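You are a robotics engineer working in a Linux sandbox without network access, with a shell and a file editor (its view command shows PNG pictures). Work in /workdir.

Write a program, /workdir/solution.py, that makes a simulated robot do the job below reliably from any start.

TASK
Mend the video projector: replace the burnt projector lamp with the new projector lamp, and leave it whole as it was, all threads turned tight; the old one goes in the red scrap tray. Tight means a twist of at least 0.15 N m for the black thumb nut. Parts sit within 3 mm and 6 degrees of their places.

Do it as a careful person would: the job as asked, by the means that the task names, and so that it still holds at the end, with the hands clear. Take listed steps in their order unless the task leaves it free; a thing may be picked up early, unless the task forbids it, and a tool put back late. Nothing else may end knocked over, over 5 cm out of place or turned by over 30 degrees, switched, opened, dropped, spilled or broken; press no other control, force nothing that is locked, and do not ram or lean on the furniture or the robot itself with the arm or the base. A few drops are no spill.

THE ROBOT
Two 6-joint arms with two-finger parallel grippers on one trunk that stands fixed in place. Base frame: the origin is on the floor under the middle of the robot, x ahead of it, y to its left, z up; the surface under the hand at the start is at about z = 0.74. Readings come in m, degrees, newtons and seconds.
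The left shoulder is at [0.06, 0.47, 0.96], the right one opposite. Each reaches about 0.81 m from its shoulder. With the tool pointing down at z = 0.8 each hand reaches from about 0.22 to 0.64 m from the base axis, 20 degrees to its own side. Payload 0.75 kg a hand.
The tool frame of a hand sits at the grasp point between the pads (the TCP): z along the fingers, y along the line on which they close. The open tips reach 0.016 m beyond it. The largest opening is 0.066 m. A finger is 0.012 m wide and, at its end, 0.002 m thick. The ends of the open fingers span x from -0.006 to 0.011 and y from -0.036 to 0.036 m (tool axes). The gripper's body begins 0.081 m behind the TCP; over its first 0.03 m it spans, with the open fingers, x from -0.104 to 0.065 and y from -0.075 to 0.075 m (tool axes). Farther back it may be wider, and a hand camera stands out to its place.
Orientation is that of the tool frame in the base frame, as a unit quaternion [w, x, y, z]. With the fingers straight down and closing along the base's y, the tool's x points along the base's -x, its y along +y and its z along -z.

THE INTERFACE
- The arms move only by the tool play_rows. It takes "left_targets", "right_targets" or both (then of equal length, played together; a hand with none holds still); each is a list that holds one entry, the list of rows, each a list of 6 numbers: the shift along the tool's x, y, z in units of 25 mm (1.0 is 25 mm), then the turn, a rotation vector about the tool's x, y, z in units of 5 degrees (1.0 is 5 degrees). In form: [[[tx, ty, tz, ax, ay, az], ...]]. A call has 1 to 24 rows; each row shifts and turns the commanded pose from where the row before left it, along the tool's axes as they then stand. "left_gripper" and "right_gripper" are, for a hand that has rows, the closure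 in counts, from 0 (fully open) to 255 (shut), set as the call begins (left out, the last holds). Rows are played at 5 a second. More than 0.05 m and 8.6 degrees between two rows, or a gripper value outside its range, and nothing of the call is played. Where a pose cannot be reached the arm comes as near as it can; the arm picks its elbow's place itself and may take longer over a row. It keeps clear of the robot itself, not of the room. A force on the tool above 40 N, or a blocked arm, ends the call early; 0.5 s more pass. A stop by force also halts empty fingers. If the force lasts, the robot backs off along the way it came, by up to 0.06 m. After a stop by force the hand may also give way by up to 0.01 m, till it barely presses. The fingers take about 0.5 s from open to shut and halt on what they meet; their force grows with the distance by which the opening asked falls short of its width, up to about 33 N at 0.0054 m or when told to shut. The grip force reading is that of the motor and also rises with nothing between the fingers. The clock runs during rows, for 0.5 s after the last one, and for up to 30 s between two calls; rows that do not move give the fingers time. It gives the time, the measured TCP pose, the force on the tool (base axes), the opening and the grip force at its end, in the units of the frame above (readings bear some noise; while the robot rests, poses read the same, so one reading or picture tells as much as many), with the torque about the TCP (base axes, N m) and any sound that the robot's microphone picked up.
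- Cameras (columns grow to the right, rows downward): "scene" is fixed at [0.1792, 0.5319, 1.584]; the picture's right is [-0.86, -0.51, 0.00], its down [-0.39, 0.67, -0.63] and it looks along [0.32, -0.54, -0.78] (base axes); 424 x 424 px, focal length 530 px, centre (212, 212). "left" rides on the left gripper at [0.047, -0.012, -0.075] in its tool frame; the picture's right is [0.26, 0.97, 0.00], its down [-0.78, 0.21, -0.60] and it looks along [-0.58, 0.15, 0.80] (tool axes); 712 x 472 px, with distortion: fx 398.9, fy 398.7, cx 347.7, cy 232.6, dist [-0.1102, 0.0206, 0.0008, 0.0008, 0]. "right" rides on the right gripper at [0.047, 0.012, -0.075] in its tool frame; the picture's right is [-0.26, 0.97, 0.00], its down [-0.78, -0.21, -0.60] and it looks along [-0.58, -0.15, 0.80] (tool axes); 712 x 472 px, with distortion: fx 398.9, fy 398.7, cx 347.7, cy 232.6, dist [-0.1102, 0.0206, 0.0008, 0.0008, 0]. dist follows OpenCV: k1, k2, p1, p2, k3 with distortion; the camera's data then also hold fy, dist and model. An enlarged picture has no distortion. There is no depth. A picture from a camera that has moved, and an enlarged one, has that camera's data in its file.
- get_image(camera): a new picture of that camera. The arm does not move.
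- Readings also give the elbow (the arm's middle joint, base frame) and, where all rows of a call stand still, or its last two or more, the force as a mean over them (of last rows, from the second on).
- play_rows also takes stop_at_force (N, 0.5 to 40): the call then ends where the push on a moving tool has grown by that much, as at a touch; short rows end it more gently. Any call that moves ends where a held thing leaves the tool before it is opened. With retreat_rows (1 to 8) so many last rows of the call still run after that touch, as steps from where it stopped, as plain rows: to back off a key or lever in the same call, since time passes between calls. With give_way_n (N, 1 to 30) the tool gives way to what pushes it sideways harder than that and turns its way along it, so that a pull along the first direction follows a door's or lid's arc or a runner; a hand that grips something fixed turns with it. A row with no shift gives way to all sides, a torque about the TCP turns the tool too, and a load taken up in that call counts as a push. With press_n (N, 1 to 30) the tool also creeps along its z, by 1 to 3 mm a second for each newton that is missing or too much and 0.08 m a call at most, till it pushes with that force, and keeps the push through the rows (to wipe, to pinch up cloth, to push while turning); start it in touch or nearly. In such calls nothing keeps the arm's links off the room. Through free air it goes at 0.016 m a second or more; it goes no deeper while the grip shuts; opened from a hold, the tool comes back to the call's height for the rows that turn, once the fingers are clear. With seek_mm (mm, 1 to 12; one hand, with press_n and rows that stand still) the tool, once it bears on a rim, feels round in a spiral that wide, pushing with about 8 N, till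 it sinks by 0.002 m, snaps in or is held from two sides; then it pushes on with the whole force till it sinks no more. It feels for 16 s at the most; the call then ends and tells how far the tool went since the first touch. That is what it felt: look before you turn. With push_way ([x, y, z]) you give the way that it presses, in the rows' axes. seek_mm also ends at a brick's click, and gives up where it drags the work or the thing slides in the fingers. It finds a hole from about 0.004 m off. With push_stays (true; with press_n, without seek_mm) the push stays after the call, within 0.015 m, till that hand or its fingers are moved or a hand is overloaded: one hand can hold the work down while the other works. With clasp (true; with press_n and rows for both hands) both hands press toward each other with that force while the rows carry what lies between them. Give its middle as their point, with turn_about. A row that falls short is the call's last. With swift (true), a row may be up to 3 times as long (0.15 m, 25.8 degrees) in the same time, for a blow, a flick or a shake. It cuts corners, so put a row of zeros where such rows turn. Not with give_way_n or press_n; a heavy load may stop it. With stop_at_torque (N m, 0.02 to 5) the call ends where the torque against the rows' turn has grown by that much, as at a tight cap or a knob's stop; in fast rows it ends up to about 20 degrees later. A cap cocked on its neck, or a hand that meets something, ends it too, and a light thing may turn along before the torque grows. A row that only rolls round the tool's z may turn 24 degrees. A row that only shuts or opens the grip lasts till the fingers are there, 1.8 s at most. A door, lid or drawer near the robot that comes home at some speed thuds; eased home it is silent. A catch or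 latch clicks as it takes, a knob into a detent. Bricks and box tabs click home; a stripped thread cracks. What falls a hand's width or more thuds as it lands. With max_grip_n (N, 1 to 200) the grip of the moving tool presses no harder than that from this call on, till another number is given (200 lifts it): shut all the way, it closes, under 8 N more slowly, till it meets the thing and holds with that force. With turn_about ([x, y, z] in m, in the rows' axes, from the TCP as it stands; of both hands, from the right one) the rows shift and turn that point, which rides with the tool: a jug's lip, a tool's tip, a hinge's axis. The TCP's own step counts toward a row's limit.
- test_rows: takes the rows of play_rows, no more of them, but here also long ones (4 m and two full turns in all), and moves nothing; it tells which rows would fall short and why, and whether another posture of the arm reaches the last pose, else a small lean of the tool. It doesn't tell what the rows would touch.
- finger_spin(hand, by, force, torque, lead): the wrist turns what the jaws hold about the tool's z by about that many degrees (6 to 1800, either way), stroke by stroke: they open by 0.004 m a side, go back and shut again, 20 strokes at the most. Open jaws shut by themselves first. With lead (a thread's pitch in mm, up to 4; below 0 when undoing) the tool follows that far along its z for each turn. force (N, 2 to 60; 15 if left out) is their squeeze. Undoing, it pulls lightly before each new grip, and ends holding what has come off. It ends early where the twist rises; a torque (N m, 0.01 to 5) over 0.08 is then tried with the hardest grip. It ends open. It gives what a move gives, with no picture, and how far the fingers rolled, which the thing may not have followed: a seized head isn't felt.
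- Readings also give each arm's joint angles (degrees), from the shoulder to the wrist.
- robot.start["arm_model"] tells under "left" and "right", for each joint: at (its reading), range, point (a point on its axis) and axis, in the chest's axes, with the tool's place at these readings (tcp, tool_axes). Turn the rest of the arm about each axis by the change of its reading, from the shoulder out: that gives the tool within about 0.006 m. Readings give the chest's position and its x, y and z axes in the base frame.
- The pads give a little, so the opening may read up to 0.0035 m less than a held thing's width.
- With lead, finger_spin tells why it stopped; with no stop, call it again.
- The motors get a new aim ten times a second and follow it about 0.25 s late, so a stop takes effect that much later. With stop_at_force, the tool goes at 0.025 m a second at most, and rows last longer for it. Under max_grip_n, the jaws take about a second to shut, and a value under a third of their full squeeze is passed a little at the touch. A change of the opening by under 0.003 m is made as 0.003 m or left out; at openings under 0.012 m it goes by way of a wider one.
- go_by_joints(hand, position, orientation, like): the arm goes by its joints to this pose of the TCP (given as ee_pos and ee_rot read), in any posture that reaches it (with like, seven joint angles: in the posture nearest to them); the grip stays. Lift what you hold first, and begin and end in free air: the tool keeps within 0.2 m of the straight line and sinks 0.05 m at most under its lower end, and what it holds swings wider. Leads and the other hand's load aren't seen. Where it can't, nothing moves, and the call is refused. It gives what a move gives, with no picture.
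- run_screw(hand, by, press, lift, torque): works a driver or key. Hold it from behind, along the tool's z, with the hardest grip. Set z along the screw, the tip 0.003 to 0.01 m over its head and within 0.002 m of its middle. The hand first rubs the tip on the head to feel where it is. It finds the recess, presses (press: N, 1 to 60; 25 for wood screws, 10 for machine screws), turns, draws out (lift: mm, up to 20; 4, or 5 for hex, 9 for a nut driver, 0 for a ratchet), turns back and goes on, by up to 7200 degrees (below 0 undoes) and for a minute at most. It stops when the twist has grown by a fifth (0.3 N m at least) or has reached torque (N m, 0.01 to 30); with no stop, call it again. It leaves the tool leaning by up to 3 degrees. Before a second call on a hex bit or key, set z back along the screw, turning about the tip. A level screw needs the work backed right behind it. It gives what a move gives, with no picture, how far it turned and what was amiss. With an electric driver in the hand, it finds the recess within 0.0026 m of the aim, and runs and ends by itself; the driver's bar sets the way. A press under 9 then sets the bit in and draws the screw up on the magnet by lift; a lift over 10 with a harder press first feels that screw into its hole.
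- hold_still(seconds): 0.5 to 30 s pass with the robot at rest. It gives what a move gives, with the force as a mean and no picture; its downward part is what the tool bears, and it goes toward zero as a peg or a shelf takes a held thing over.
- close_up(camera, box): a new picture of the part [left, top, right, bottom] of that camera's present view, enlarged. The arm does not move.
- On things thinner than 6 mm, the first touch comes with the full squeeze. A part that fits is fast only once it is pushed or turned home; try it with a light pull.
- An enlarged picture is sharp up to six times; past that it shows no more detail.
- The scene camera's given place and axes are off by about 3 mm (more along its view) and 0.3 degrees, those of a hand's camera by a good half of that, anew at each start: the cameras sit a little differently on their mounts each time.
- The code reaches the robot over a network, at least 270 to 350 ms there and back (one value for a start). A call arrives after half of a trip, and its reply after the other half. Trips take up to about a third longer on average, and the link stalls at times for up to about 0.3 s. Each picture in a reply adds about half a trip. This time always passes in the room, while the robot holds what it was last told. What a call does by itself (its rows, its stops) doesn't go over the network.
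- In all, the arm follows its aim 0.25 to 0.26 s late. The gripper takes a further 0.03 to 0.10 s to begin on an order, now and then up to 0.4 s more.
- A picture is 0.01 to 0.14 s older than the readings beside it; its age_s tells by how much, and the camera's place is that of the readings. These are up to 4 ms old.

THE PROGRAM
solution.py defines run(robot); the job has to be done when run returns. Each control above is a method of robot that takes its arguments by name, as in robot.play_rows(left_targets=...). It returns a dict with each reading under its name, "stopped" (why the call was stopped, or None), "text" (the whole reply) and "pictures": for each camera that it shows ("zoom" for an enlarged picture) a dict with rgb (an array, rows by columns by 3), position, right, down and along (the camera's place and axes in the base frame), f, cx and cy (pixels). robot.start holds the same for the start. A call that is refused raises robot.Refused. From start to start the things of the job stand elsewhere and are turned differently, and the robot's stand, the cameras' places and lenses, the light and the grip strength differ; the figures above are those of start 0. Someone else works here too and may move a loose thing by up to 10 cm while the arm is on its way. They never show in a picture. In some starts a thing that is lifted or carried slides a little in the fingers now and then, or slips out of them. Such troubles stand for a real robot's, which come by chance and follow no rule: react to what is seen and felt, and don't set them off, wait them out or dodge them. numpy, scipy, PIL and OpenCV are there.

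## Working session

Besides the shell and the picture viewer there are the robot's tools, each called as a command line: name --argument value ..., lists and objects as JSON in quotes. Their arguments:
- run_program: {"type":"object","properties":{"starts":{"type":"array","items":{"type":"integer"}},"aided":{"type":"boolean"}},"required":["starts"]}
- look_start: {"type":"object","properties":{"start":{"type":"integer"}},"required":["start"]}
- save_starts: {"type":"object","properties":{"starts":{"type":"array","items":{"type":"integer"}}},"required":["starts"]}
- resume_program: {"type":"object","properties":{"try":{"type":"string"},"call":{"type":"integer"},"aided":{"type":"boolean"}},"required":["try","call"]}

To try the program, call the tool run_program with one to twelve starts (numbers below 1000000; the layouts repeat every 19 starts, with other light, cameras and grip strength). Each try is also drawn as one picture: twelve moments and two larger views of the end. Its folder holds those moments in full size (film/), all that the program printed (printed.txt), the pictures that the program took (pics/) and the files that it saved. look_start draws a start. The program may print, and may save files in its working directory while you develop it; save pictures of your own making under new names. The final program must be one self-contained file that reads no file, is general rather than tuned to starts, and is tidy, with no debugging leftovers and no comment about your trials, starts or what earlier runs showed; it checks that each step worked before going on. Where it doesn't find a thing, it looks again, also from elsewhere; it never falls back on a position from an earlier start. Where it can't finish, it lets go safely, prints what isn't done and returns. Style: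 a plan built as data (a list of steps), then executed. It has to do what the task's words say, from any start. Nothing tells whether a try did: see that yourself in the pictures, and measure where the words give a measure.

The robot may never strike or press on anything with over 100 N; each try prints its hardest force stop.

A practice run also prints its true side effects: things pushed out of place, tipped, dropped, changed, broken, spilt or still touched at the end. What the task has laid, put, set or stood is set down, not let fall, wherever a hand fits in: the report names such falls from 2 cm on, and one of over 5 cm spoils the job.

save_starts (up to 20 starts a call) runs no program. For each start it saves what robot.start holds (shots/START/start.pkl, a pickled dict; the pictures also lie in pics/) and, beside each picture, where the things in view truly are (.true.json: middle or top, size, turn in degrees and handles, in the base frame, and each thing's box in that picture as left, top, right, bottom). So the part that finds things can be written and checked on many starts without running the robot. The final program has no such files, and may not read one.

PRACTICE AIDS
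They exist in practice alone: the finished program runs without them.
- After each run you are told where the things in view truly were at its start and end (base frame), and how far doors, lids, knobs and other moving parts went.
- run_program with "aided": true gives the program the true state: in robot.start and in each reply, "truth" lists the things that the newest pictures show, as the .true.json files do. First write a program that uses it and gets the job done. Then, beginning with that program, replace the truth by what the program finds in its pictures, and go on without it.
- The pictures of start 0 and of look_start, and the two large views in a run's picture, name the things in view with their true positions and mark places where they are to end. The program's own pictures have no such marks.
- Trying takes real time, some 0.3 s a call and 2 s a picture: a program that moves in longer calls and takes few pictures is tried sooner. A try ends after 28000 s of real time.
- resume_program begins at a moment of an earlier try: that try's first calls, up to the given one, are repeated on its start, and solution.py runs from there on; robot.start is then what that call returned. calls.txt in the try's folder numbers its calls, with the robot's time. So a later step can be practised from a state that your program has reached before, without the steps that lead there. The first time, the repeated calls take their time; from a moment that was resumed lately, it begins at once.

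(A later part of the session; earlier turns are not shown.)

```bash
cd /workdir && cat src/f_job.py src/g_run.py
```

```text
# ---------------------------------------------------------------- the job

class Job:
    def __init__(self, robot):
        self.robot, self.state = robot, dict(robot.start)
        self.arms = [Arm(self, "right"), Arm(self, "left")]
        self.things = make_things()
        self.projector, self.cover, self.tray = (self.things[name] for name in ("projector", "cover", "tray"))
        self.board, self.picture, self.blocked = None, None, []

    def call(self, name, **arguments):
        reply = getattr(self.robot, name)(**arguments)
        self.state.update(reply)
        return reply

    # ------------------------------------------------------------ seeing

    def shoot(self, camera):
        self.picture = self.call("get_image", camera=camera)["pictures"][camera]
        for arm in self.arms:
            if arm.side == camera and not arm.calibrated and arm.get("grip_width") > WIDEST - 3 * MM:
                arm.calibrate(self.picture)

    def view(self, arm, thing):
        """The last picture, with all that may hide a thing in it."""
        view = View(self.picture, arm.at() @ arm.mount)
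        view.solids = [(arm.at(), finger) for finger in fingers(arm.get("grip_width"))]
        for other in self.things.values():
            if other is not thing and other.local is not None:
                view.solids += [(other.at(), solid) for solid in other.shape.solids]
        return view

    def sight(self, arm, thing, roam=0.0):
        """Find a standing thing in the last picture. Its height and level tell the hand's error, the rest its place;
        the projector's place is the mark that both hands go by."""
        if thing.astray:
            return self.sight_stray(arm, thing, roam)
        hand, expected, view = arm.at(), thing.at(), self.view(arm, thing)
        pivot = pose(hand[:3, 3])
        way = 0.45 if arm.sighted is None else min(0.45, np.linalg.norm(gap(arm.sighted, hand) * LEVER ** 2))
        aside, height = 3 + 40 * way, 0.6 + 1.5 * way if arm.aligned else 5
        tilt = 0.02 if thing.round else 0.3 + way if arm.aligned else 5
        near = view.find(thing.shape, expected, pivot, (aside, aside, height, tilt, tilt, 1 + 20 * way), 16, 0)
        far = view.find(thing.shape, expected, pivot, (50, 50, 5, tilt, tilt, 30), 80, 180 if roam else 9, roam,
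                        lambda T: thing.grip is None or thing.base is not None or self.hang(thing, T) < 10)
        sure = 2.4 if thing is self.tray else 3
        seen, share, count = best = far if merit(far) > max(sure, 1.15 * merit(near)) else near
        fix = pivot @ twist(np.r_[0, 0, 0, np.cross(seen[:3, 2], Z)]) @ inverse(pivot)
        too_low = expected[2, 3] - (fix @ seen)[2, 3]
        if share < 0.6 or count < 12 or abs(too_low) > 12 * MM or roam and merit(best) < sure:
            return False
        fix = up(too_low) @ fix
        if self.projector in (thing, thing.base) and np.linalg.norm(gap(expected, fix @ seen) * LEVER ** 1.5) < 35 * MM:
            fix, arm.aligned = expected @ inverse(seen), True
        arm.believe(fix @ hand)
        arm.sighted = None if roam else arm.at()
        seen = pose((fix @ seen)[:3, 3]) @ turn("z", yaw_of(fix @ seen))
        if thing.base is None:
            thing.local = seen
        else:
            thing.base.local = seen @ inverse(thing.local)
        return True

    def sight_stray(self, arm, thing, roam):
        """Find in the last picture a thing that may lie at any height and slant."""
        last, view, spread = thing.at(), self.view(arm, thing), (50, 50, 15, 15, 15, 30)
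        fits = [view.find(thing.shape, last, None, spread, 24, 0),
                view.find(thing.shape.marks, self.projector.at() @ thing.perch, None, (5, 5, 3, 2, 2, 5), 24, 0)]
        for height in np.arange(BOARD, CASE_TOP + 50 * MM, 19.5 * MM):
            T = pose((*last[:2, 3], height)) @ turn("z", yaw_of(last))
            fits.append(view.find(thing.shape, T, None, spread, 80, 180, roam or 0.01, lambda T: self.hang(thing, T) < 10))
        scores = [(fit[1] > 0.7) * merit(fit) - 0.005 * self.hang(thing, fit[0]) ** 2 for fit in fits]
        if max(scores) < (3.8 if thing is self.cover else 2.7):
            return False
        seen = fits[np.argmax(scores)][0]
        thing.local = pose(apply(seen, thing.shape.middle) - thing.shape.middle) if thing.round else seen
        return True

    def sight_load(self, arm, first=False):
        """Find in the last picture how the held thing sits in the fingers, or later whether it has slid or tipped."""
        thing, T, view = arm.load, arm.load.at(), self.view(arm, arm.load)
        shape, pivot = thing.shape if first else thing.shape.marks, arm.at() @ up(10 * MM)
        stayed = view.fit(shape, T, T, pivot, (0.01,) * 6)
        slid = view.find(shape, T, pivot, (4, 0.3, 4, 0.7, 0.3 if thing.round else 3, 1), 44, 0)
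        tipped = [view.fit(shape, pivot @ turn("y", tip) @ inverse(pivot) @ T, T, pivot, (1, 0.3, 1, 0.7, 10, 1))
                  for tip in (-12, -6, 0, 6, 12) if thing.round and not first]
        seen, share, count = best = max([slid] + tipped, key=merit)
        if share > 0.6 and count > 15 and (first or merit(best) > 1.15 * merit(stayed)):
            thing.put(arm, seen)

    def offset(self, arm, thing):
        """How a thing in the projector stands off its perch in the last picture; None if it isn't there."""
        T, spread = thing.at(), (0.5, 0.5, 4, 0.1, 0.1, 1) if thing.round else (2, 2, 3, 1, 1, 3)
        seen, share, count = self.view(arm, thing).find(thing.shape.marks, T, T, spread, 24, 0)
        return gap(self.projector.at() @ thing.perch, seen) if share > 0.6 and count > 15 else None

    def landmark(self, thing):
        """What to look at for a thing's place."""
        if self.projector not in (thing, thing.base):
            return thing
        return self.cover if self.cover.base is self.projector else self.projector

    def locate(self, arm, thing):
        """Find a thing in the last picture by its landmark."""
        landmark = self.landmark(thing)
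        found = self.sight(arm, landmark)
        return landmark.base is self.projector and self.allow_for_play(arm) or found

    def allow_for_play(self, arm):
        """The cover has play on the studs. Where the case shows well beside it, go by the case and note the cover's place."""
        expected, hand = self.projector.at(), arm.at()
        case, share, count = self.view(arm, self.projector).fit(PROJECTOR, expected, expected, hand, (1, 1, 0.6, 0.3, 0.3, 0.5))
        T = case @ self.cover.local
        cover, agreement, _ = self.view(arm, self.cover).fit(COVER.marks, T, T, T, (1, 1, 0.001, 0.001, 0.001, 1))
        if count < 30 or share < 0.75 or agreement < 0.8 or np.abs(gap(case, cover)[:2]).max() > 1.7 * MM:
            return False
        arm.believe(expected @ inverse(case) @ hand)
        self.cover.local = inverse(case) @ cover
        return True

    def look(self, arm, thing):
        """Take a picture of a thing; gives how far it is from where the hand took it to be, or None if it isn't seen."""
        before = apply(inverse(arm.at()), thing.at()[:3, 3])
        self.shoot(arm.side)
        if not self.locate(arm, thing):
            return None
        return np.linalg.norm(apply(arm.at(), before) - thing.at()[:3, 3])

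    def lookout(self, arm, thing, back, swing):
        """A pose high up and short of a thing, from which a hand looks at it: outward, or swung round it by an angle."""
        T = pose((*thing.at()[:2, 3], 1.0)) @ arm.outward(thing.at()) @ turn("z", swing) @ pose((-back, 0, 0))
        farther = np.clip(arm.distance(T), 0.24, 0.48) - arm.distance(T)
        return pose(arm.outward(T)[:3, 0] * farther) @ T @ DOWN

    def search(self, arm, thing):
        """Look for a thing from several places; a loose one that isn't found may have fallen."""
        for back, swing in ((0.08, 0), (0.12, 60), (0.12, -60), (0.18, 0), (0.12, 120), (0.12, -120)):
            self.travel(arm, self.lookout(arm, thing, back, swing))
            self.shoot(arm.side)
            if self.sight(arm, thing, roam=0.13):
                return
        if thing.base is None and thing.grip is not None:
            thing.mislay()
        raise Trouble(f"the {thing.name} is not to be seen")

    def hang(self, thing, T):
        """How many mm a thing at some pose would hang in the air; endless where something else is in that place."""
        if self.over_seat(thing, T):
            return 0
        twins = [other.at() for other in self.things.values() if other is not thing and other.shape is thing.shape]
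        if (T[2, 3] < BOARD - 22 * MM or self.crowding(thing, [T[:3, 3] + Z * 8 * MM]) > 0
                or any(np.linalg.norm(gap(T, twin)[:2]) < 22 * MM for twin in twins)):
            return np.inf
        sole = thing.sole(T)
        return max(min((sole[:, 2].min() - BOARD) / MM, -self.crowding(thing, sole)), 0)

    def over_seat(self, thing, T):
        x, y, z = gap(self.projector.at() @ thing.seat, T)[:3]
        return np.hypot(x, y) < 20 * MM and z > -10 * MM

    # ------------------------------------------------------------ planning

    def facing(self, arm, thing, T):
        """A round thing's pose turned away from the shoulder; any other as it is."""
        return pose(T[:3, 3]) @ arm.outward(T) if thing.round else T

    def crowding(self, thing, points):
        """How far some points go into the other things that stand about, in mm; negative where they keep clear."""
        return max(depth(other.boxes, other.at(), points) for other in self.things.values()
                   if other is not thing and other.local is not None and other.base not in self.arms)

    def hand_at(self, arm, thing, grip, place):
        return apply(self.facing(arm, thing, place) @ grip, underside(passing(thing.span(grip))))

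    def cramped(self, arm, thing, grip, place):
        """By how many mm the hand lacks room at a thing outside its seat; negative where there is some to spare."""
        if self.over_seat(thing, place):
            return -SPARE
        return self.crowding(thing, self.hand_at(arm, thing, grip, place)) + 7

    def reaches(self, arm, thing, grip, place, ease=0):
        """Whether an arm can hold a thing at a place and above it."""
        T = self.facing(arm, thing, place) @ grip
        stages = ((max(HOVER, thing.entry + 10 * MM), 2), (max(CLEAR_HEIGHT - place[2, 3], 0), 20), (0, 0.1))
        return all(arm.strain(up(lift) @ T) <= slack + ease for lift, slack in stages)

    def carries_to(self, arm, place):
        return self.reaches(arm, arm.load, inverse(arm.load.local), place, 12)

    def choose_grip(self, thing, places, most=MOST_LEAN, squeeze=0):
        """The hand and the grip that serve at all the places; None if there is none. It leans as little as may be
        and keeps away from whatever may stand beside the board."""
        options = []
        for arm, flip, lean in product(self.arms, range(0, 360, 45 if thing.round else 90), range(-most, most + 1, 3)):
            distance = max(arm.distance(place) for place in places)
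            grip = up(abs(lean) * 0.08 * MM) @ thing.grip @ turn("z", flip) @ up(10 * MM) @ turn("y", lean) @ up(-10 * MM)
            if distance < 0.72 and thing.span(grip) < WIDEST - 20 * MM:
                lack = max(self.cramped(arm, thing, grip, place) for place in places)
                roll = max(abs(arm.roll_for(self.facing(arm, thing, place) @ grip)) for place in places)
                if lack <= squeeze and roll < WRIST_LIMIT:
                    beside = depth(BESIDE_BOARD, self.board, self.hand_at(arm, thing, grip, places[0]))
                    risk = 1.5 * max(lack + SPARE, 0) + 4 * max(lack, 0) + 2 * max(beside, 0) + 18 * (flip % 180 > 0)
                    options.append((abs(lean) + roll / 25 + 20 * distance + risk, arm, grip))
        for _, arm, grip in sorted(options, key=lambda option: option[0]):
            if all(self.reaches(arm, thing, grip, place) for place in places):
                return arm, grip
        return None

    def any_grip(self, thing):
        return self.choose_grip(thing, [thing.at()], squeeze=15)

    def free_spot(self, arm, usable=lambda T: True):
        """The usable place on the board for a hand's load that is clear of all things and nearest to its liking."""
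        thing = arm.load
        x0, x1, y0, y1, _ = thing.boxes[0]
        spots = [(x, y) for x in range(-180, -59, 15) for y in range(-180, 301, 15)
                 if x + x0 > -215 and y + y0 > -260 and y + y1 < 360]

        def dislike(spot):
            across = spot[1] + y1 - 70 if arm.side == "right" else -40 - spot[1] - y0
            return np.abs(np.subtract(spot, thing.spots[arm.side])) @ (3, 1) + 4 * max(across, 0)

        for spot in sorted(spots, key=dislike):
            T = self.board @ at_mm(*spot)
            if (self.crowding(thing, thing.sole(T)) < -14 and self.cramped(arm, thing, inverse(thing.local), T) <= 0
                    and all(np.linalg.norm(gap(T, other)[:2]) > 0.05 for other in self.blocked)
                    and self.carries_to(arm, T) and usable(T)):
                return T
        raise Trouble(f"there is no room to lay the {thing.name} down")

    # ------------------------------------------------------------ moving

    def travel(self, arm, T):
        """Go to T over the top of all things, with the other arm out of the way."""
        for other in self.arms:
            if other is not arm and np.linalg.norm(other.goal()[:3, 3] - other.home[:3, 3]) > 0.04:
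                self.go_over(other, other.home)
        self.go_over(arm, T)

    def go_over(self, arm, T):
        if np.linalg.norm(gap(arm.goal(), T)[[0, 1, 5]] * LEVER[[0, 1, 5]] ** 2) > 0.025:
            clear = max([CLEAR_HEIGHT] + [thing.top() + 20 * MM for thing in self.things.values() if thing.astray])
            safe = clear + (arm.at()[2, 3] - arm.load.at()[2, 3] if arm.load else FINGERTIP)
            arm.lift_to(safe - 3 * MM)
            if T[2, 3] < safe:
                arm.move(up(safe - T[2, 3]) @ T)
        arm.move(T, 0.025)
        self.check_load(arm)

    def gone(self, arm):
        return arm.load and arm.get("grip_width") < arm.load.width - 5 * MM

    def check_load(self, arm):
        if self.gone(arm):
            raise Trouble(f"the {arm.load.name} has left the fingers")

    def hover(self, arm, thing, target):
        """Go to a pose, given as a function, that depends on a thing's place, and look until the two agree."""
        for _ in range(5):
            self.travel(arm, target())
            if self.look(arm, thing) is None:
                self.search(arm, self.landmark(thing))
            elif np.linalg.norm(gap(arm.goal(), target()) * LEVER) < 12 * MM:
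                return
        raise Trouble(f"the {thing.name} can't be made out from above")

    def approach(self, thing, choose):
        """Bring an open hand over a thing, wherever it has got to; gives the hand and its grip."""
        for _ in range(6):
            choice = choose()
            if choice is None:
                self.search(min(self.arms, key=lambda arm: arm.distance(thing.at())), self.landmark(thing))
                choice = choose()
            if choice is None:
                raise Trouble(f"the {thing.name} is out of reach")
            arm, grip = choice
            thing.width = thing.span(grip)
            self.travel(arm, up(HOVER) @ self.facing(arm, thing, thing.at()) @ grip)
            change = self.look(arm, thing)
            if change is None:
                self.search(arm, self.landmark(thing))
            elif change < 10 * MM:
                return arm, grip
        raise Trouble(f"the {thing.name} can't be made out from above")

    def look_again(self, arm, thing):
        """Make sure, from just above it, that a thing has stayed where it was."""
        change = self.look(arm, thing)
        if change is None or change > 8 * MM:
            raise Trouble(f"the {thing.name} isn't where it was")

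    def straddle(self, arm, thing, T):
        """Lower the fingers on either side of a thing."""
        arm.settle(up(LOW) @ T, 3 * MM, Z * 10 * MM)
        if arm.sink(T, Z * 10 * MM) > 3.5 * MM:
            raise Trouble(f"the fingers don't get down at the {thing.name}")

    def rise(self, arm):
        arm.lift_to(arm.at()[2, 3] + HOVER - 3 * MM)
        arm.fingers(0, 2)

    def pick(self, thing, choose):
        arm, grip = self.approach(thing, choose)
        arm.move(up(LOW + 3 * MM) @ self.facing(arm, thing, thing.at()) @ grip, 0.008, thing.closure)
        self.look_again(arm, thing)
        T = self.facing(arm, thing, thing.at())
        self.straddle(arm, thing, T @ grip)
        arm.fingers(255, 6, max_grip_n=HARDEST)
        if not -5 * MM < arm.get("grip_width") - thing.width < 3 * MM:
            thing.mislay()
            raise Trouble(f"the fingers have missed the {thing.name}")
        lift = 10 * MM + thing.entry * self.over_seat(thing, T)
        off = untwist(inverse(arm.at()) @ T @ grip) * [1, 0, 1, 0, 1, 0]
        arm.load = thing
        thing.put(arm, arm.at() @ twist(off) @ inverse(grip))
        arm.lift_to(arm.at()[2, 3] + lift)
        self.check_load(arm)
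        self.shoot(arm.side)
        self.sight_load(arm, first=True)

    def holding(self, arm, T):
        """The hand's pose that brings its load to T."""
        return self.facing(arm, arm.load, T) @ inverse(arm.load.local)

    def let_go(self, arm, base, T):
        """Open the hand, lift it and look at what it has left."""
        thing, arm.load = arm.load, None
        arm.fingers(thing.closure)
        thing.put(base, T)
        self.rise(arm)
        if self.look(arm, thing) is None:
            self.search(arm, self.landmark(thing))

    def set_down(self, arm, T, rim=0.0):
        """Set the load down on a level surface, over a rim of some height."""
        thing = arm.load
        self.travel(arm, up(rim + 25 * MM) @ self.holding(arm, T))
        self.shoot(arm.side)
        self.sight_load(arm)
        arm.settle(up(rim + 20 * MM) @ self.holding(arm, T), 4 * MM)
        height = arm.sink(self.holding(arm, T), beyond=10 * MM)
        self.check_load(arm)
        if height > 9 * MM:
            self.blocked.append(T)
            raise Trouble(f"something is under the {thing.name}")
        self.let_go(arm, None, T)

    def insert(self, arm):
        """Lower the load into its place in the projector. Where it catches, try again round about, allowing for the
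        hand's drift, and feel for the way in. What won't go in is laid aside, to be gripped anew."""
        thing, drift = arm.load, np.zeros(3)
        poise = max(thing.entry + 9 * MM, 40 * MM - thing.perch[2, 3])

        def target(height):
            return up(height) @ self.holding(arm, self.projector.at() @ thing.perch)

        self.hover(arm, self.projector, lambda: target(CLEAR_HEIGHT - CASE_TOP - thing.perch[2, 3]))
        self.sight_load(arm)
        for attempt in range(10):
            arm.settle(target(poise), 2.5 * MM)
            self.check_load(arm)
            self.shoot(arm.side)
            self.sight_load(arm)
            self.locate(arm, self.projector)
            shift = pose(turn("z", 137.5 * attempt)[:3, 0] * 0.9 * MM * np.sqrt(max(attempt - 1, 0)) - drift)
            point = apply(thing.local, Z * (STUD_TOP * MM - thing.entry) * (thing is self.cover))
            snug = ((1.5 if thing.round else 4) + 0.15 * attempt) * MM
            arm.settle(shift @ target(thing.entry + 7 * MM), 0.7 * MM, point)
            height = arm.sink(shift @ target(0), point, thing.entry, 6 * MM)
            drift += 0.5 * (arm.past(shift @ target(height), point) - drift)
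            self.check_load(arm)
            if attempt > 1 and height > snug:
                arm.feel_in()
                self.check_load(arm)
            x, y, z = arm.past(target(0), point)
            if np.hypot(x, y) < 4.5 * MM and -4 * MM < z < snug:
                return self.let_go(arm, self.projector, self.projector.at() @ thing.perch)
            arm.lift_to(target(poise - 4 * MM)[2, 3])
        self.lay_aside(thing)
        raise Trouble(f"the {thing.name} doesn't go into its place")

    def bring(self, thing, goal):
        """Take a thing in a grip that serves at its goal too, by way of the board if one hand can't well do both."""
        best = self.choose_grip(thing, [goal])
        most = max(12, round(tilt_of(best[1])) + 3) if best else MOST_LEAN
        for _ in range(3):
            if thing.base not in self.arms:
                self.pick(thing, lambda: self.choose_grip(thing, [thing.at(), goal], most) or self.any_grip(thing))
            arm = thing.base
            if self.carries_to(arm, goal):
                return arm
            self.set_down(arm, self.free_spot(arm, lambda T: self.choose_grip(thing, [T, goal], most)))
        raise Trouble(f"no hand gets the {thing.name} to its place")

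    # ------------------------------------------------------------ threads

    def take_nut(self, arm, nut, grip, wound, force):
        """Grip a nut on its stud, with the wrist wound up to an angle; gives the nut's rise."""
        def target():
            T = self.facing(arm, nut, nut.at()) @ grip
            return T @ turn("z", np.degrees(untwist(inverse(T) @ arm.goal())[5]))

        arm.move(up(LOW + 2 * MM) @ target(), 0.008, nut.closure)
        arm.lift_to(target()[2, 3] + LOW / 2)
        arm.roll(wound)
        self.look_again(arm, nut)
        off = self.offset(arm, nut)
        if off is not None:
            nut.local = up(off[2]) @ nut.perch
        elif nut.local[2, 3] > nut.perch[2, 3] - 0.5 * MM:
            nut.mislay()
            raise Trouble(f"the {nut.name} has come off its stud")
        self.straddle(arm, nut, target())
        arm.fingers(255, 3, max_grip_n=force)
        return nut.local[2, 3] - nut.seat[2, 3]

    def stroke(self, arm, nut, end):
        """Turn a gripped nut to an angle of the wrist; gives the rise that this makes, none if the fingers slip off."""
        start = arm.wrist()
        arm.roll(end)
        more = (start - arm.wrist()) / 360 * PITCH * (arm.get("grip_width") > nut.width - 4.5 * MM)
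        nut.local = up(np.clip(nut.local[2, 3] - nut.seat[2, 3] + more, 0, THREAD)) @ nut.seat
        return more

    # ------------------------------------------------------------ steps

    def survey(self):
        """The scene camera, before and after the arms are parked, tells where to look for the projector.
        Each hand's camera then has to find it, and beside it the new lamp or the tray."""
        right, left = self.arms
        for arm in self.arms:
            arm.move(arm.home, closure=0)
        self.shoot("scene")
        ahead = pose((0.45, 0, CASE_TOP))
        whole = Shape([PROJECTOR.edges, COVER.edges], solids=COVER.solids)
        views = (View(picture, camera_of(picture)) for picture in (self.robot.start["pictures"]["scene"], self.picture))
        T, share, _ = max((view.find(whole, ahead, ahead, (100, 100, 1, 0.3, 0.3, 30), 40, 36, 0.2) for view in views), key=merit)
        self.projector.put(None, pose((*T[:2, 3], CASE_TOP)) @ turn("z", yaw_of(T)) if share > 0.5 else ahead)
        for name in ("old lamp", "bar", "cover", "right nut", "left nut"):
            self.things[name].base, self.things[name].local = self.projector, self.things[name].seat
        for arm, thing, side in ((left, self.things["new lamp"], 280), (right, self.tray, -190)):
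            self.search(arm, self.cover)
            self.board = up(BOARD - CASE_TOP) @ self.projector.at()
            thing.put(None, self.board @ at_mm(30, side))
            self.search(arm, thing)

    def undo(self, nut):
        """Unscrew a nut, watching it rise, till it rests loose on its stud."""
        if nut.base is not self.projector:
            return
        arm, grip = self.approach(nut, lambda: self.any_grip(nut))
        undone = nut.local[2, 3] - nut.seat[2, 3]
        for _ in range(14):
            rise = self.take_nut(arm, nut, grip, WRIST_LIMIT, HARDEST)
            if rise < THREAD / 2:
                undone = min(undone, rise + 0.7 * MM)
            undone += self.stroke(arm, nut, -WRIST_LIMIT)
            arm.fingers(nut.closure, 2)
            if undone > THREAD + 0.9 * MM:
                return self.rise(arm)
        raise Trouble(f"the {nut.name} doesn't come loose")

    def lay_aside(self, thing):
        if thing.base not in self.arms:
            self.pick(thing, lambda: self.any_grip(thing))
        self.set_down(thing.base, self.free_spot(thing.base))

    def scrap(self, thing):
        def goal():
            square = (yaw_of(self.tray.at()) - yaw_of(self.board) + 45) % 90 - 45
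            return pose(self.tray.at()[:3, 3] + Z * 4 * MM, (self.board @ turn("z", square))[:3, :3])

        arm = self.bring(thing, goal())
        self.hover(arm, self.tray, lambda: up(CLEAR_HEIGHT - BOARD) @ self.holding(arm, goal()))
        self.set_down(arm, goal(), rim=24 * MM)
        if not self.sight(arm, self.tray):
            self.search(arm, self.tray)
        if np.abs(apply(inverse(self.tray.at()), thing.at()[:3, 3])[:2]).max() > 30 * MM:
            raise Trouble(f"the {thing.name} isn't in the tray")

    def fit(self, thing):
        arm = self.bring(thing, self.projector.at() @ thing.perch)
        self.insert(arm)
        off = self.offset(arm, thing)
        if off is None or np.abs(off[:3]).max() > 3 * MM:
            thing.mislay()
            raise Trouble(f"the {thing.name} doesn't sit right")

    def tighten(self, nut):
        """Screw a nut down, at last by short strokes, till it has twice withstood well over the tight twist.
        The grip is light, so that it slips before the thread comes to harm, unless that proves too weak."""
        if nut.base is not self.projector:
            self.fit(nut)
        arm, grip = self.approach(nut, lambda: self.any_grip(nut))
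        twists, withstood = [], []
        for force in [SLIPPING] * 10 + [HARDEST] * 6:
            down = self.take_nut(arm, nut, grip, -WRIST_LIMIT, force) < 1.6 * MM
            for end in np.linspace(-WRIST_LIMIT, WRIST_LIMIT, 19 if down else 2)[1:]:
                if len(withstood) == 2 or not self.stroke(arm, nut, end):
                    break
                twists.append(arm.twist())
                beyond_friction = twists[-1] - min(np.median(twists), 0.8 * TIGHT)
                if down and beyond_friction > 1.2 * TIGHT:
                    withstood.append(beyond_friction)
            arm.fingers(nut.closure, 2)
            if len(withstood) == 2:
                print(f"The {nut.name} is tight, with a twist of {max(withstood):.2f} N m.")
                return self.rise(arm)
        raise Trouble(f"the {nut.name} doesn't get tight")

    def withdraw(self):
        for arm in self.arms:
            self.go_over(arm, arm.home)

    # ------------------------------------------------------------ mishaps

    def back_off(self):
        """Note what has left the fingers, and free the empty hands."""
        for arm in self.arms:
            if self.gone(arm):
                arm.load.mislay()
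                arm.load = None
            if not arm.load and arm.get("grip_width") < WIDEST - 3 * MM:
                arm.fingers(closure(passing(arm.get("grip_width"))))
                self.rise(arm)

    def attempt(self, action, *arguments, tries=6):
        """Do something, and again after a mishap; tells whether it got done."""
        for count in range(tries):
            try:
                if count:
                    self.back_off()
                action(*arguments)
                return True
            except (Trouble, self.robot.Refused) as trouble:
                print(f"Trouble: {trouble}.")
        return False

    def give_up(self):
        self.attempt(self.back_off, tries=1)
        for arm in self.arms:
            if arm.load:
                self.attempt(self.lay_aside, arm.load, tries=2)
        self.attempt(self.withdraw, tries=2)


PLAN = [
    ("survey",),
    ("undo", "right nut"), ("lay_aside", "right nut"),
    ("undo", "left nut"), ("lay_aside", "left nut"),
    ("lay_aside", "cover"),
    ("lay_aside", "bar"),
    ("scrap", "old lamp"),
    ("fit", "new lamp"),
    ("fit", "bar"),
    ("fit", "cover"),
    ("fit", "right nut"), ("tighten", "right nut"),
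    ("fit", "left nut"), ("tighten", "left nut"),
    ("withdraw",),
]


def run(robot):
    job = Job(robot)
    for number, (action, *names) in enumerate(PLAN):
        if not job.attempt(getattr(job, action), *(job.things[name] for name in names)):
            job.give_up()
            print("Not done:", "; ".join(" ".join(step).replace("_", " ") for step in PLAN[number:]))
            return
    print("The lamp is replaced and the projector is whole again.")
```

```bash
cd /workdir && ls runs 2>/dev/null | tail -5; ls; grep -rl "approached as far" --include=*.txt . 2>/dev/null | head; cat src/z_dev.py; cat src/y_try.py; cat build.py
```

```text
033_start345
034_start349
034_start351
034_start354
034_start356
__pycache__
arm0.py
build.py
bundle.py
cal.py
ckblob.py
dv.py
dv2.py
dv3.py
dv4.py
e1.py
e2.py
e3.py
e4.py
fake.py
fake2.py
fb.py
kin0.py
lib0.py
mont.py
pics
runs
shots
sk3.py
solution.py
src
start0
stats.py
sub.py
t1.py
t2.py
tmp
vis0.py
./runs/034_start349/log.txt


# ================================================================ development harness
import pickle, base64, traceback, time
np.set_printoptions(precision=1, suppress=True, linewidth=200, floatmode="fixed")
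JOB = [None]
def log(*a):
    with open("log.txt", "a") as f: print(f"{JOB[0].state['time_s']:6.1f}", *a, file=f)
def d6(x): return f"{x[:3]*1e3}{np.degrees(x[3:])}"
def wrap(cls, name, before=None, after=None):
    f = getattr(cls, name)
    def g(s, *a, **k):
        b = before(s, *a, **k) if before else None
        r = f(s, *a, **k)
        if after: after(s, b, r, *a, **k)
        return r
    setattr(cls, name, g)
FITS = []; N = [0, 0]
wrap(View, "find", after=lambda s, b, r, shape, *a, **k: FITS.append((s, shape, r)))
def mark(tag):
    v, shape, r = max(FITS, key=lambda f: merit(f[2])); im = JOB[0].canvas
    for u in v.edges(shape, r[0])[1]: cv2.circle(im, (int(u[0]*16), int(u[1]*16)), 14, (0, 255, 0), -1, cv2.LINE_AA, 4)
    cv2.imwrite(f"v{N[0]:03d}.jpg", im, [cv2.IMWRITE_JPEG_QUALITY, 88])
    t = " ".join(f"{f[2][1]:.2f}/{f[2][2]}" for f in FITS); FITS.clear(); return f"v{N[0]:03d} {tag} {t}"
def shot(s, b, r, camera):
    pic = dict(s.picture); pic["rgb"] = cv2.imencode(".png", pic["rgb"])[1]
    pickle.dump(dict(pic=pic, camera=camera, snap=snap(s), state={k: v for k, v in s.state.items() if k not in ("pictures", "arm_model")}), open(f"v{N[0]:03d}.pkl", "wb"))
wrap(Job, "shoot", after=shot)
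def fresh(s, b, r, name, **k):
    if name == "get_image": N[0] += 1; s.canvas = r["pictures"][k["camera"]]["rgb"][:, :, ::-1].copy(); FITS.clear()
wrap(Job, "call", after=fresh)
wrap(Job, "sight", lambda s, arm, t, *a, **k: (arm.error.copy(), t.at()), lambda s, b, r, arm, t, *a, **k: log(mark(f"sight {arm.side[0]} {t.name}"), "OK" if r else "FAIL", "err", d6(arm.error), "moved", gap(b[1], t.at())[:2]*1e3, f"{np.degrees(gap(b[1], t.at())[5]):.1f}"))
wrap(Job, "sight_load", lambda s, arm, **k: arm.load.local, lambda s, b, r, arm, **k: log(mark(f"load {arm.load.name}"), "change", d6(gap(b, arm.load.local))))
wrap(Job, "offset", after=lambda s, b, r, arm, t: log(mark(f"stands {t.name}"), None if r is None else d6(r)))
def called(s, b, r, name, **k):
    N[1] += 1
    extra = [l for l in r["text"].split("\n") if "sound" in l.lower() or "short" in l.lower() or "heard" in l.lower()]
    if r.get("stopped") or extra or name == "finger_spin": log("  !!", name, r.get("stopped"), extra, r["text"][:300] if name == "finger_spin" else "")
wrap(Job, "call", after=called)
def traced(s, b, r, aims, closure=None, **k):
    import sys
    f, names = sys._getframe(2), []
    while f and len(names) < 3:
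        if f.f_code.co_name not in ("g", "follow"): names.append(f.f_code.co_name)
        f = f.f_back
    with open("trace.txt", "a") as o: print(f"{s.bot.state['time_s']:6.1f} {s.side[0]} {'<'.join(names)[:24]:24s} n{len(aims):2d} z{s.at()[2,3]*1e3:6.1f} off", d6(gap(s.goal(), s.at())), "aim-q", " ".join(f"{v:5.2f}" for v in np.degrees(s.q + s.lead + FRICTION * s.sense - s.joints())), "F", np.round(s.get("force")).astype(int), f"w{s.get('grip_width')*1e3:.1f} M{s.twist():.2f}", file=o)
    with open("trace.pkl", "ab") as o: pickle.dump(dict(t=s.bot.state["time_s"], side=s.side, who=names, n=len(aims), q=s.q, aim=s.q + s.lead + FRICTION * s.sense, at=s.joints(), F=s.get("force"), M=s.get("moment"), stop=r), o)
wrap(Arm, "send", after=traced)
wrap(Arm, "calibrate", lambda s, p: s.mount, lambda s, b, r, p: print("mount", s.side, s.calibrated, d6(gap(b, s.mount))) if not s.calibrated else None)
def pt(s, T, point=np.zeros(3)):
    e = gap(T, s.at()); e[:3] = apply(s.at(), point) - apply(T, point); return d6(e)
wrap(Arm, "settle", lambda s, *a, **k: N[1], lambda s, b, r, T, within, point=np.zeros(3): (N[1] > b) and log("  settle", r, N[1]-b, pt(s, T, point)))
wrap(Arm, "sink", lambda s, *a, **k: N[1], lambda s, b, r, T, point=np.zeros(3), *a, **k: log("  sink", N[1]-b, pt(s, T, point), "F", s.get("force")))
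wrap(Arm, "feel_in", lambda s: (s.at(), s.bot.state["time_s"]), lambda s, b, r: log("  SEEK", f"{s.bot.state['time_s']-b[1]:.0f}s", d6(gap(b[0], s.at())), "F", s.get("force")))
wrap(Job, "allow_for_play", lambda s, arm: arm.at(), lambda s, b, r, arm: log("  play", r, d6(gap(b, arm.at())), "cover", untwist(s.cover.local)[[0, 1, 5]] * [1e3, 1e3, 57.3]))
wrap(Job, "stroke", lambda s, arm, *a, **k: arm.at(), lambda s, b, r, arm, nut, *a, **k: log("  stroke", f"{r*1e3:.2f} rise {(nut.local[2,3]-nut.seat[2,3])*1e3:.1f}", gap(b, arm.at())[:3]*1e3, "w", arm.get("grip_width"), f"M {arm.twist():.2f}"))
wrap(Job, "choose_grip", after=lambda s, b, r, t, *a, **k: log("  grip", t.name, r and (r[0].side, round(tilt_of(r[1])), round(yaw_of(r[1])))))
wrap(Job, "free_spot", after=lambda s, b, r, t, *a: log("  spot", t.load.name, (inverse(s.board) @ r)[:2, 3]*1e3))
def snap(job):
    ref = lambda o: None if o is None else getattr(o, "side", None) or o.name
    return dict(t=job.state["time_s"], n=N[0], board=job.board,
        arms={a.side: {k: (ref(v) if k == "load" else v) for k, v in a.__dict__.items() if k != "bot"} for a in job.arms},
        things={n: (ref(t.base), t.local, t.width) for n, t in job.things.items()}, astray=[n for n, t in job.things.items() if t.astray])
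def restore(robot, d):
    job = Job.__new__(Job); job.robot = robot; job.state = dict(robot.start); job.things = make_things(); job.arms = []
    job.projector, job.cover, job.tray = (job.things[n] for n in ("projector", "cover", "tray")); job.board = d["board"]; job.blocked = []; N[0] = d["n"]
    for side, v in d["arms"].items():
        a = Arm.__new__(Arm); a.__dict__.update(v); a.bot = job; a.load = job.things.get(v["load"]); job.arms.append(a)
    names = {**job.things, **{a.side: a for a in job.arms}, None: None}
    for n, (b, T, w) in d["things"].items(): job.things[n].base, job.things[n].local, job.things[n].width = names[b], T, w
    return job
class Cap(Exception): pass
def capped(s, b, r, name, **k):
    if s.state["time_s"] > CAP[0]: raise Cap()
wrap(Job, "call", after=capped); CAP = [0]
_print = print
def print(*a, **k):
    _print(*a, **k)
    if not k and JOB[0]: log("PRINT", *a)
def run(robot):
    CAP[0] = 2700 if not BLOB else robot.start["time_s"] + SPAN
    job = JOB[0] = restore(robot, pickle.loads(base64.b64decode(BLOB))) if BLOB else Job(robot)
    try:
        for i, (action, *names) in list(enumerate(PLAN))[FIRST:LAST]:
            log("=====", i, action, names); pickle.dump(snap(job), open(f"ck{i}.pkl", "wb"))
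            if not job.attempt(getattr(job, action), *(job.things[n] for n in names)):
                job.give_up(); print("Not done", i, action, names); return
    except Cap:
        return print("CAP")
    pickle.dump(snap(job), open(f"ck{LAST}.pkl", "wb")); log("DONE")
SPAN = 900

RNG = [None]
def rng(job):
    if RNG[0] is None: RNG[0] = np.random.default_rng(int(abs(job.robot.start["left_ee_pos"][0]) * 1e5))
    return RNG[0]
_look = Job.lookout; ORDER = ((0.08, 0), (0.12, 60), (0.12, -60), (0.18, 0), (0.12, 120), (0.12, -120)); SH = [0]
def lookout(s, arm, thing, back, swing):
    i = ORDER.index((back, swing))
    if i == 0: SH[0] = int(rng(s).choice([1, 2, 4, 5]))
    log("  lookout", thing.name, ORDER[(i + SH[0]) % 6])
    return _look(s, arm, thing, *ORDER[(i + SH[0]) % 6])
Job.lookout = lookout
_aside = Job.lay_aside
def lay_aside(s, thing):
    if thing.name == "right nut" and thing.base is s.projector:
        s.pick(thing, lambda: s.any_grip(thing))
        return s.set_down(thing.base, s.board @ at_mm(*[(-200, -205), (-195, -212)][int(rng(s).integers(2))]))
    _aside(s, thing)
Job.lay_aside = lay_aside
_fit = Job.fit; DONE = set()
def fit(s, thing):
    if thing.name not in DONE:
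        DONE.add(thing.name)
        for _ in range(300):
            a, d = rng(s).random() * 6.3, rng(s).uniform(0.06, 0.1)
            T = pose((d * np.cos(a), d * np.sin(a), 0)) @ thing.at() @ turn("z", rng(s).normal() * 15); S = apply(inverse(s.board), thing.sole(T)) / MM
            if s.crowding(thing, thing.sole(T)) < -15 and S[:, 0].min() > -215 and S[:, 0].max() < 150 and S[:, 1].min() > -230 and S[:, 1].max() < 350:
                log("FORGET", thing.name, gap(thing.at(), T)[:2] * 1e3); thing.local = T; break
    _fit(s, thing)
Job.fit = fit
import sys,base64,pickle,os
# build.py [last] [run_dir first]   |  build.py final
parts=''.join(open(f'src/{f}.py').read() for f in ('a_math','b_shapes','c_vision','d_arm','e_things','f_job'))
a=sys.argv[1:]
if a and a[0]=='final': open('solution.py','w').write(parts+open('src/g_run.py').read()); sys.exit()
last=int(a[0]) if a else 99; blob=None; first=0
if len(a)>1:
    first=int(a[2]); raw=open(f'{a[1]}/ck{first}.pkl','rb').read(); blob=base64.b64encode(raw).decode(); t=pickle.loads(raw)['t']
    print('call',[l.split()[0] for l in open(a[1]+'/calls.txt') if l[0].isdigit() and abs(float(l.split()[1])-t)<0.051])
extra=open('src/y_try.py').read() if os.path.exists('src/y_try.py') else ''
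open('solution.py','w').write(parts+open('src/z_dev.py').read()+extra+f'\nBLOB={blob!r}\nFIRST,LAST={first},{last}\n')
```

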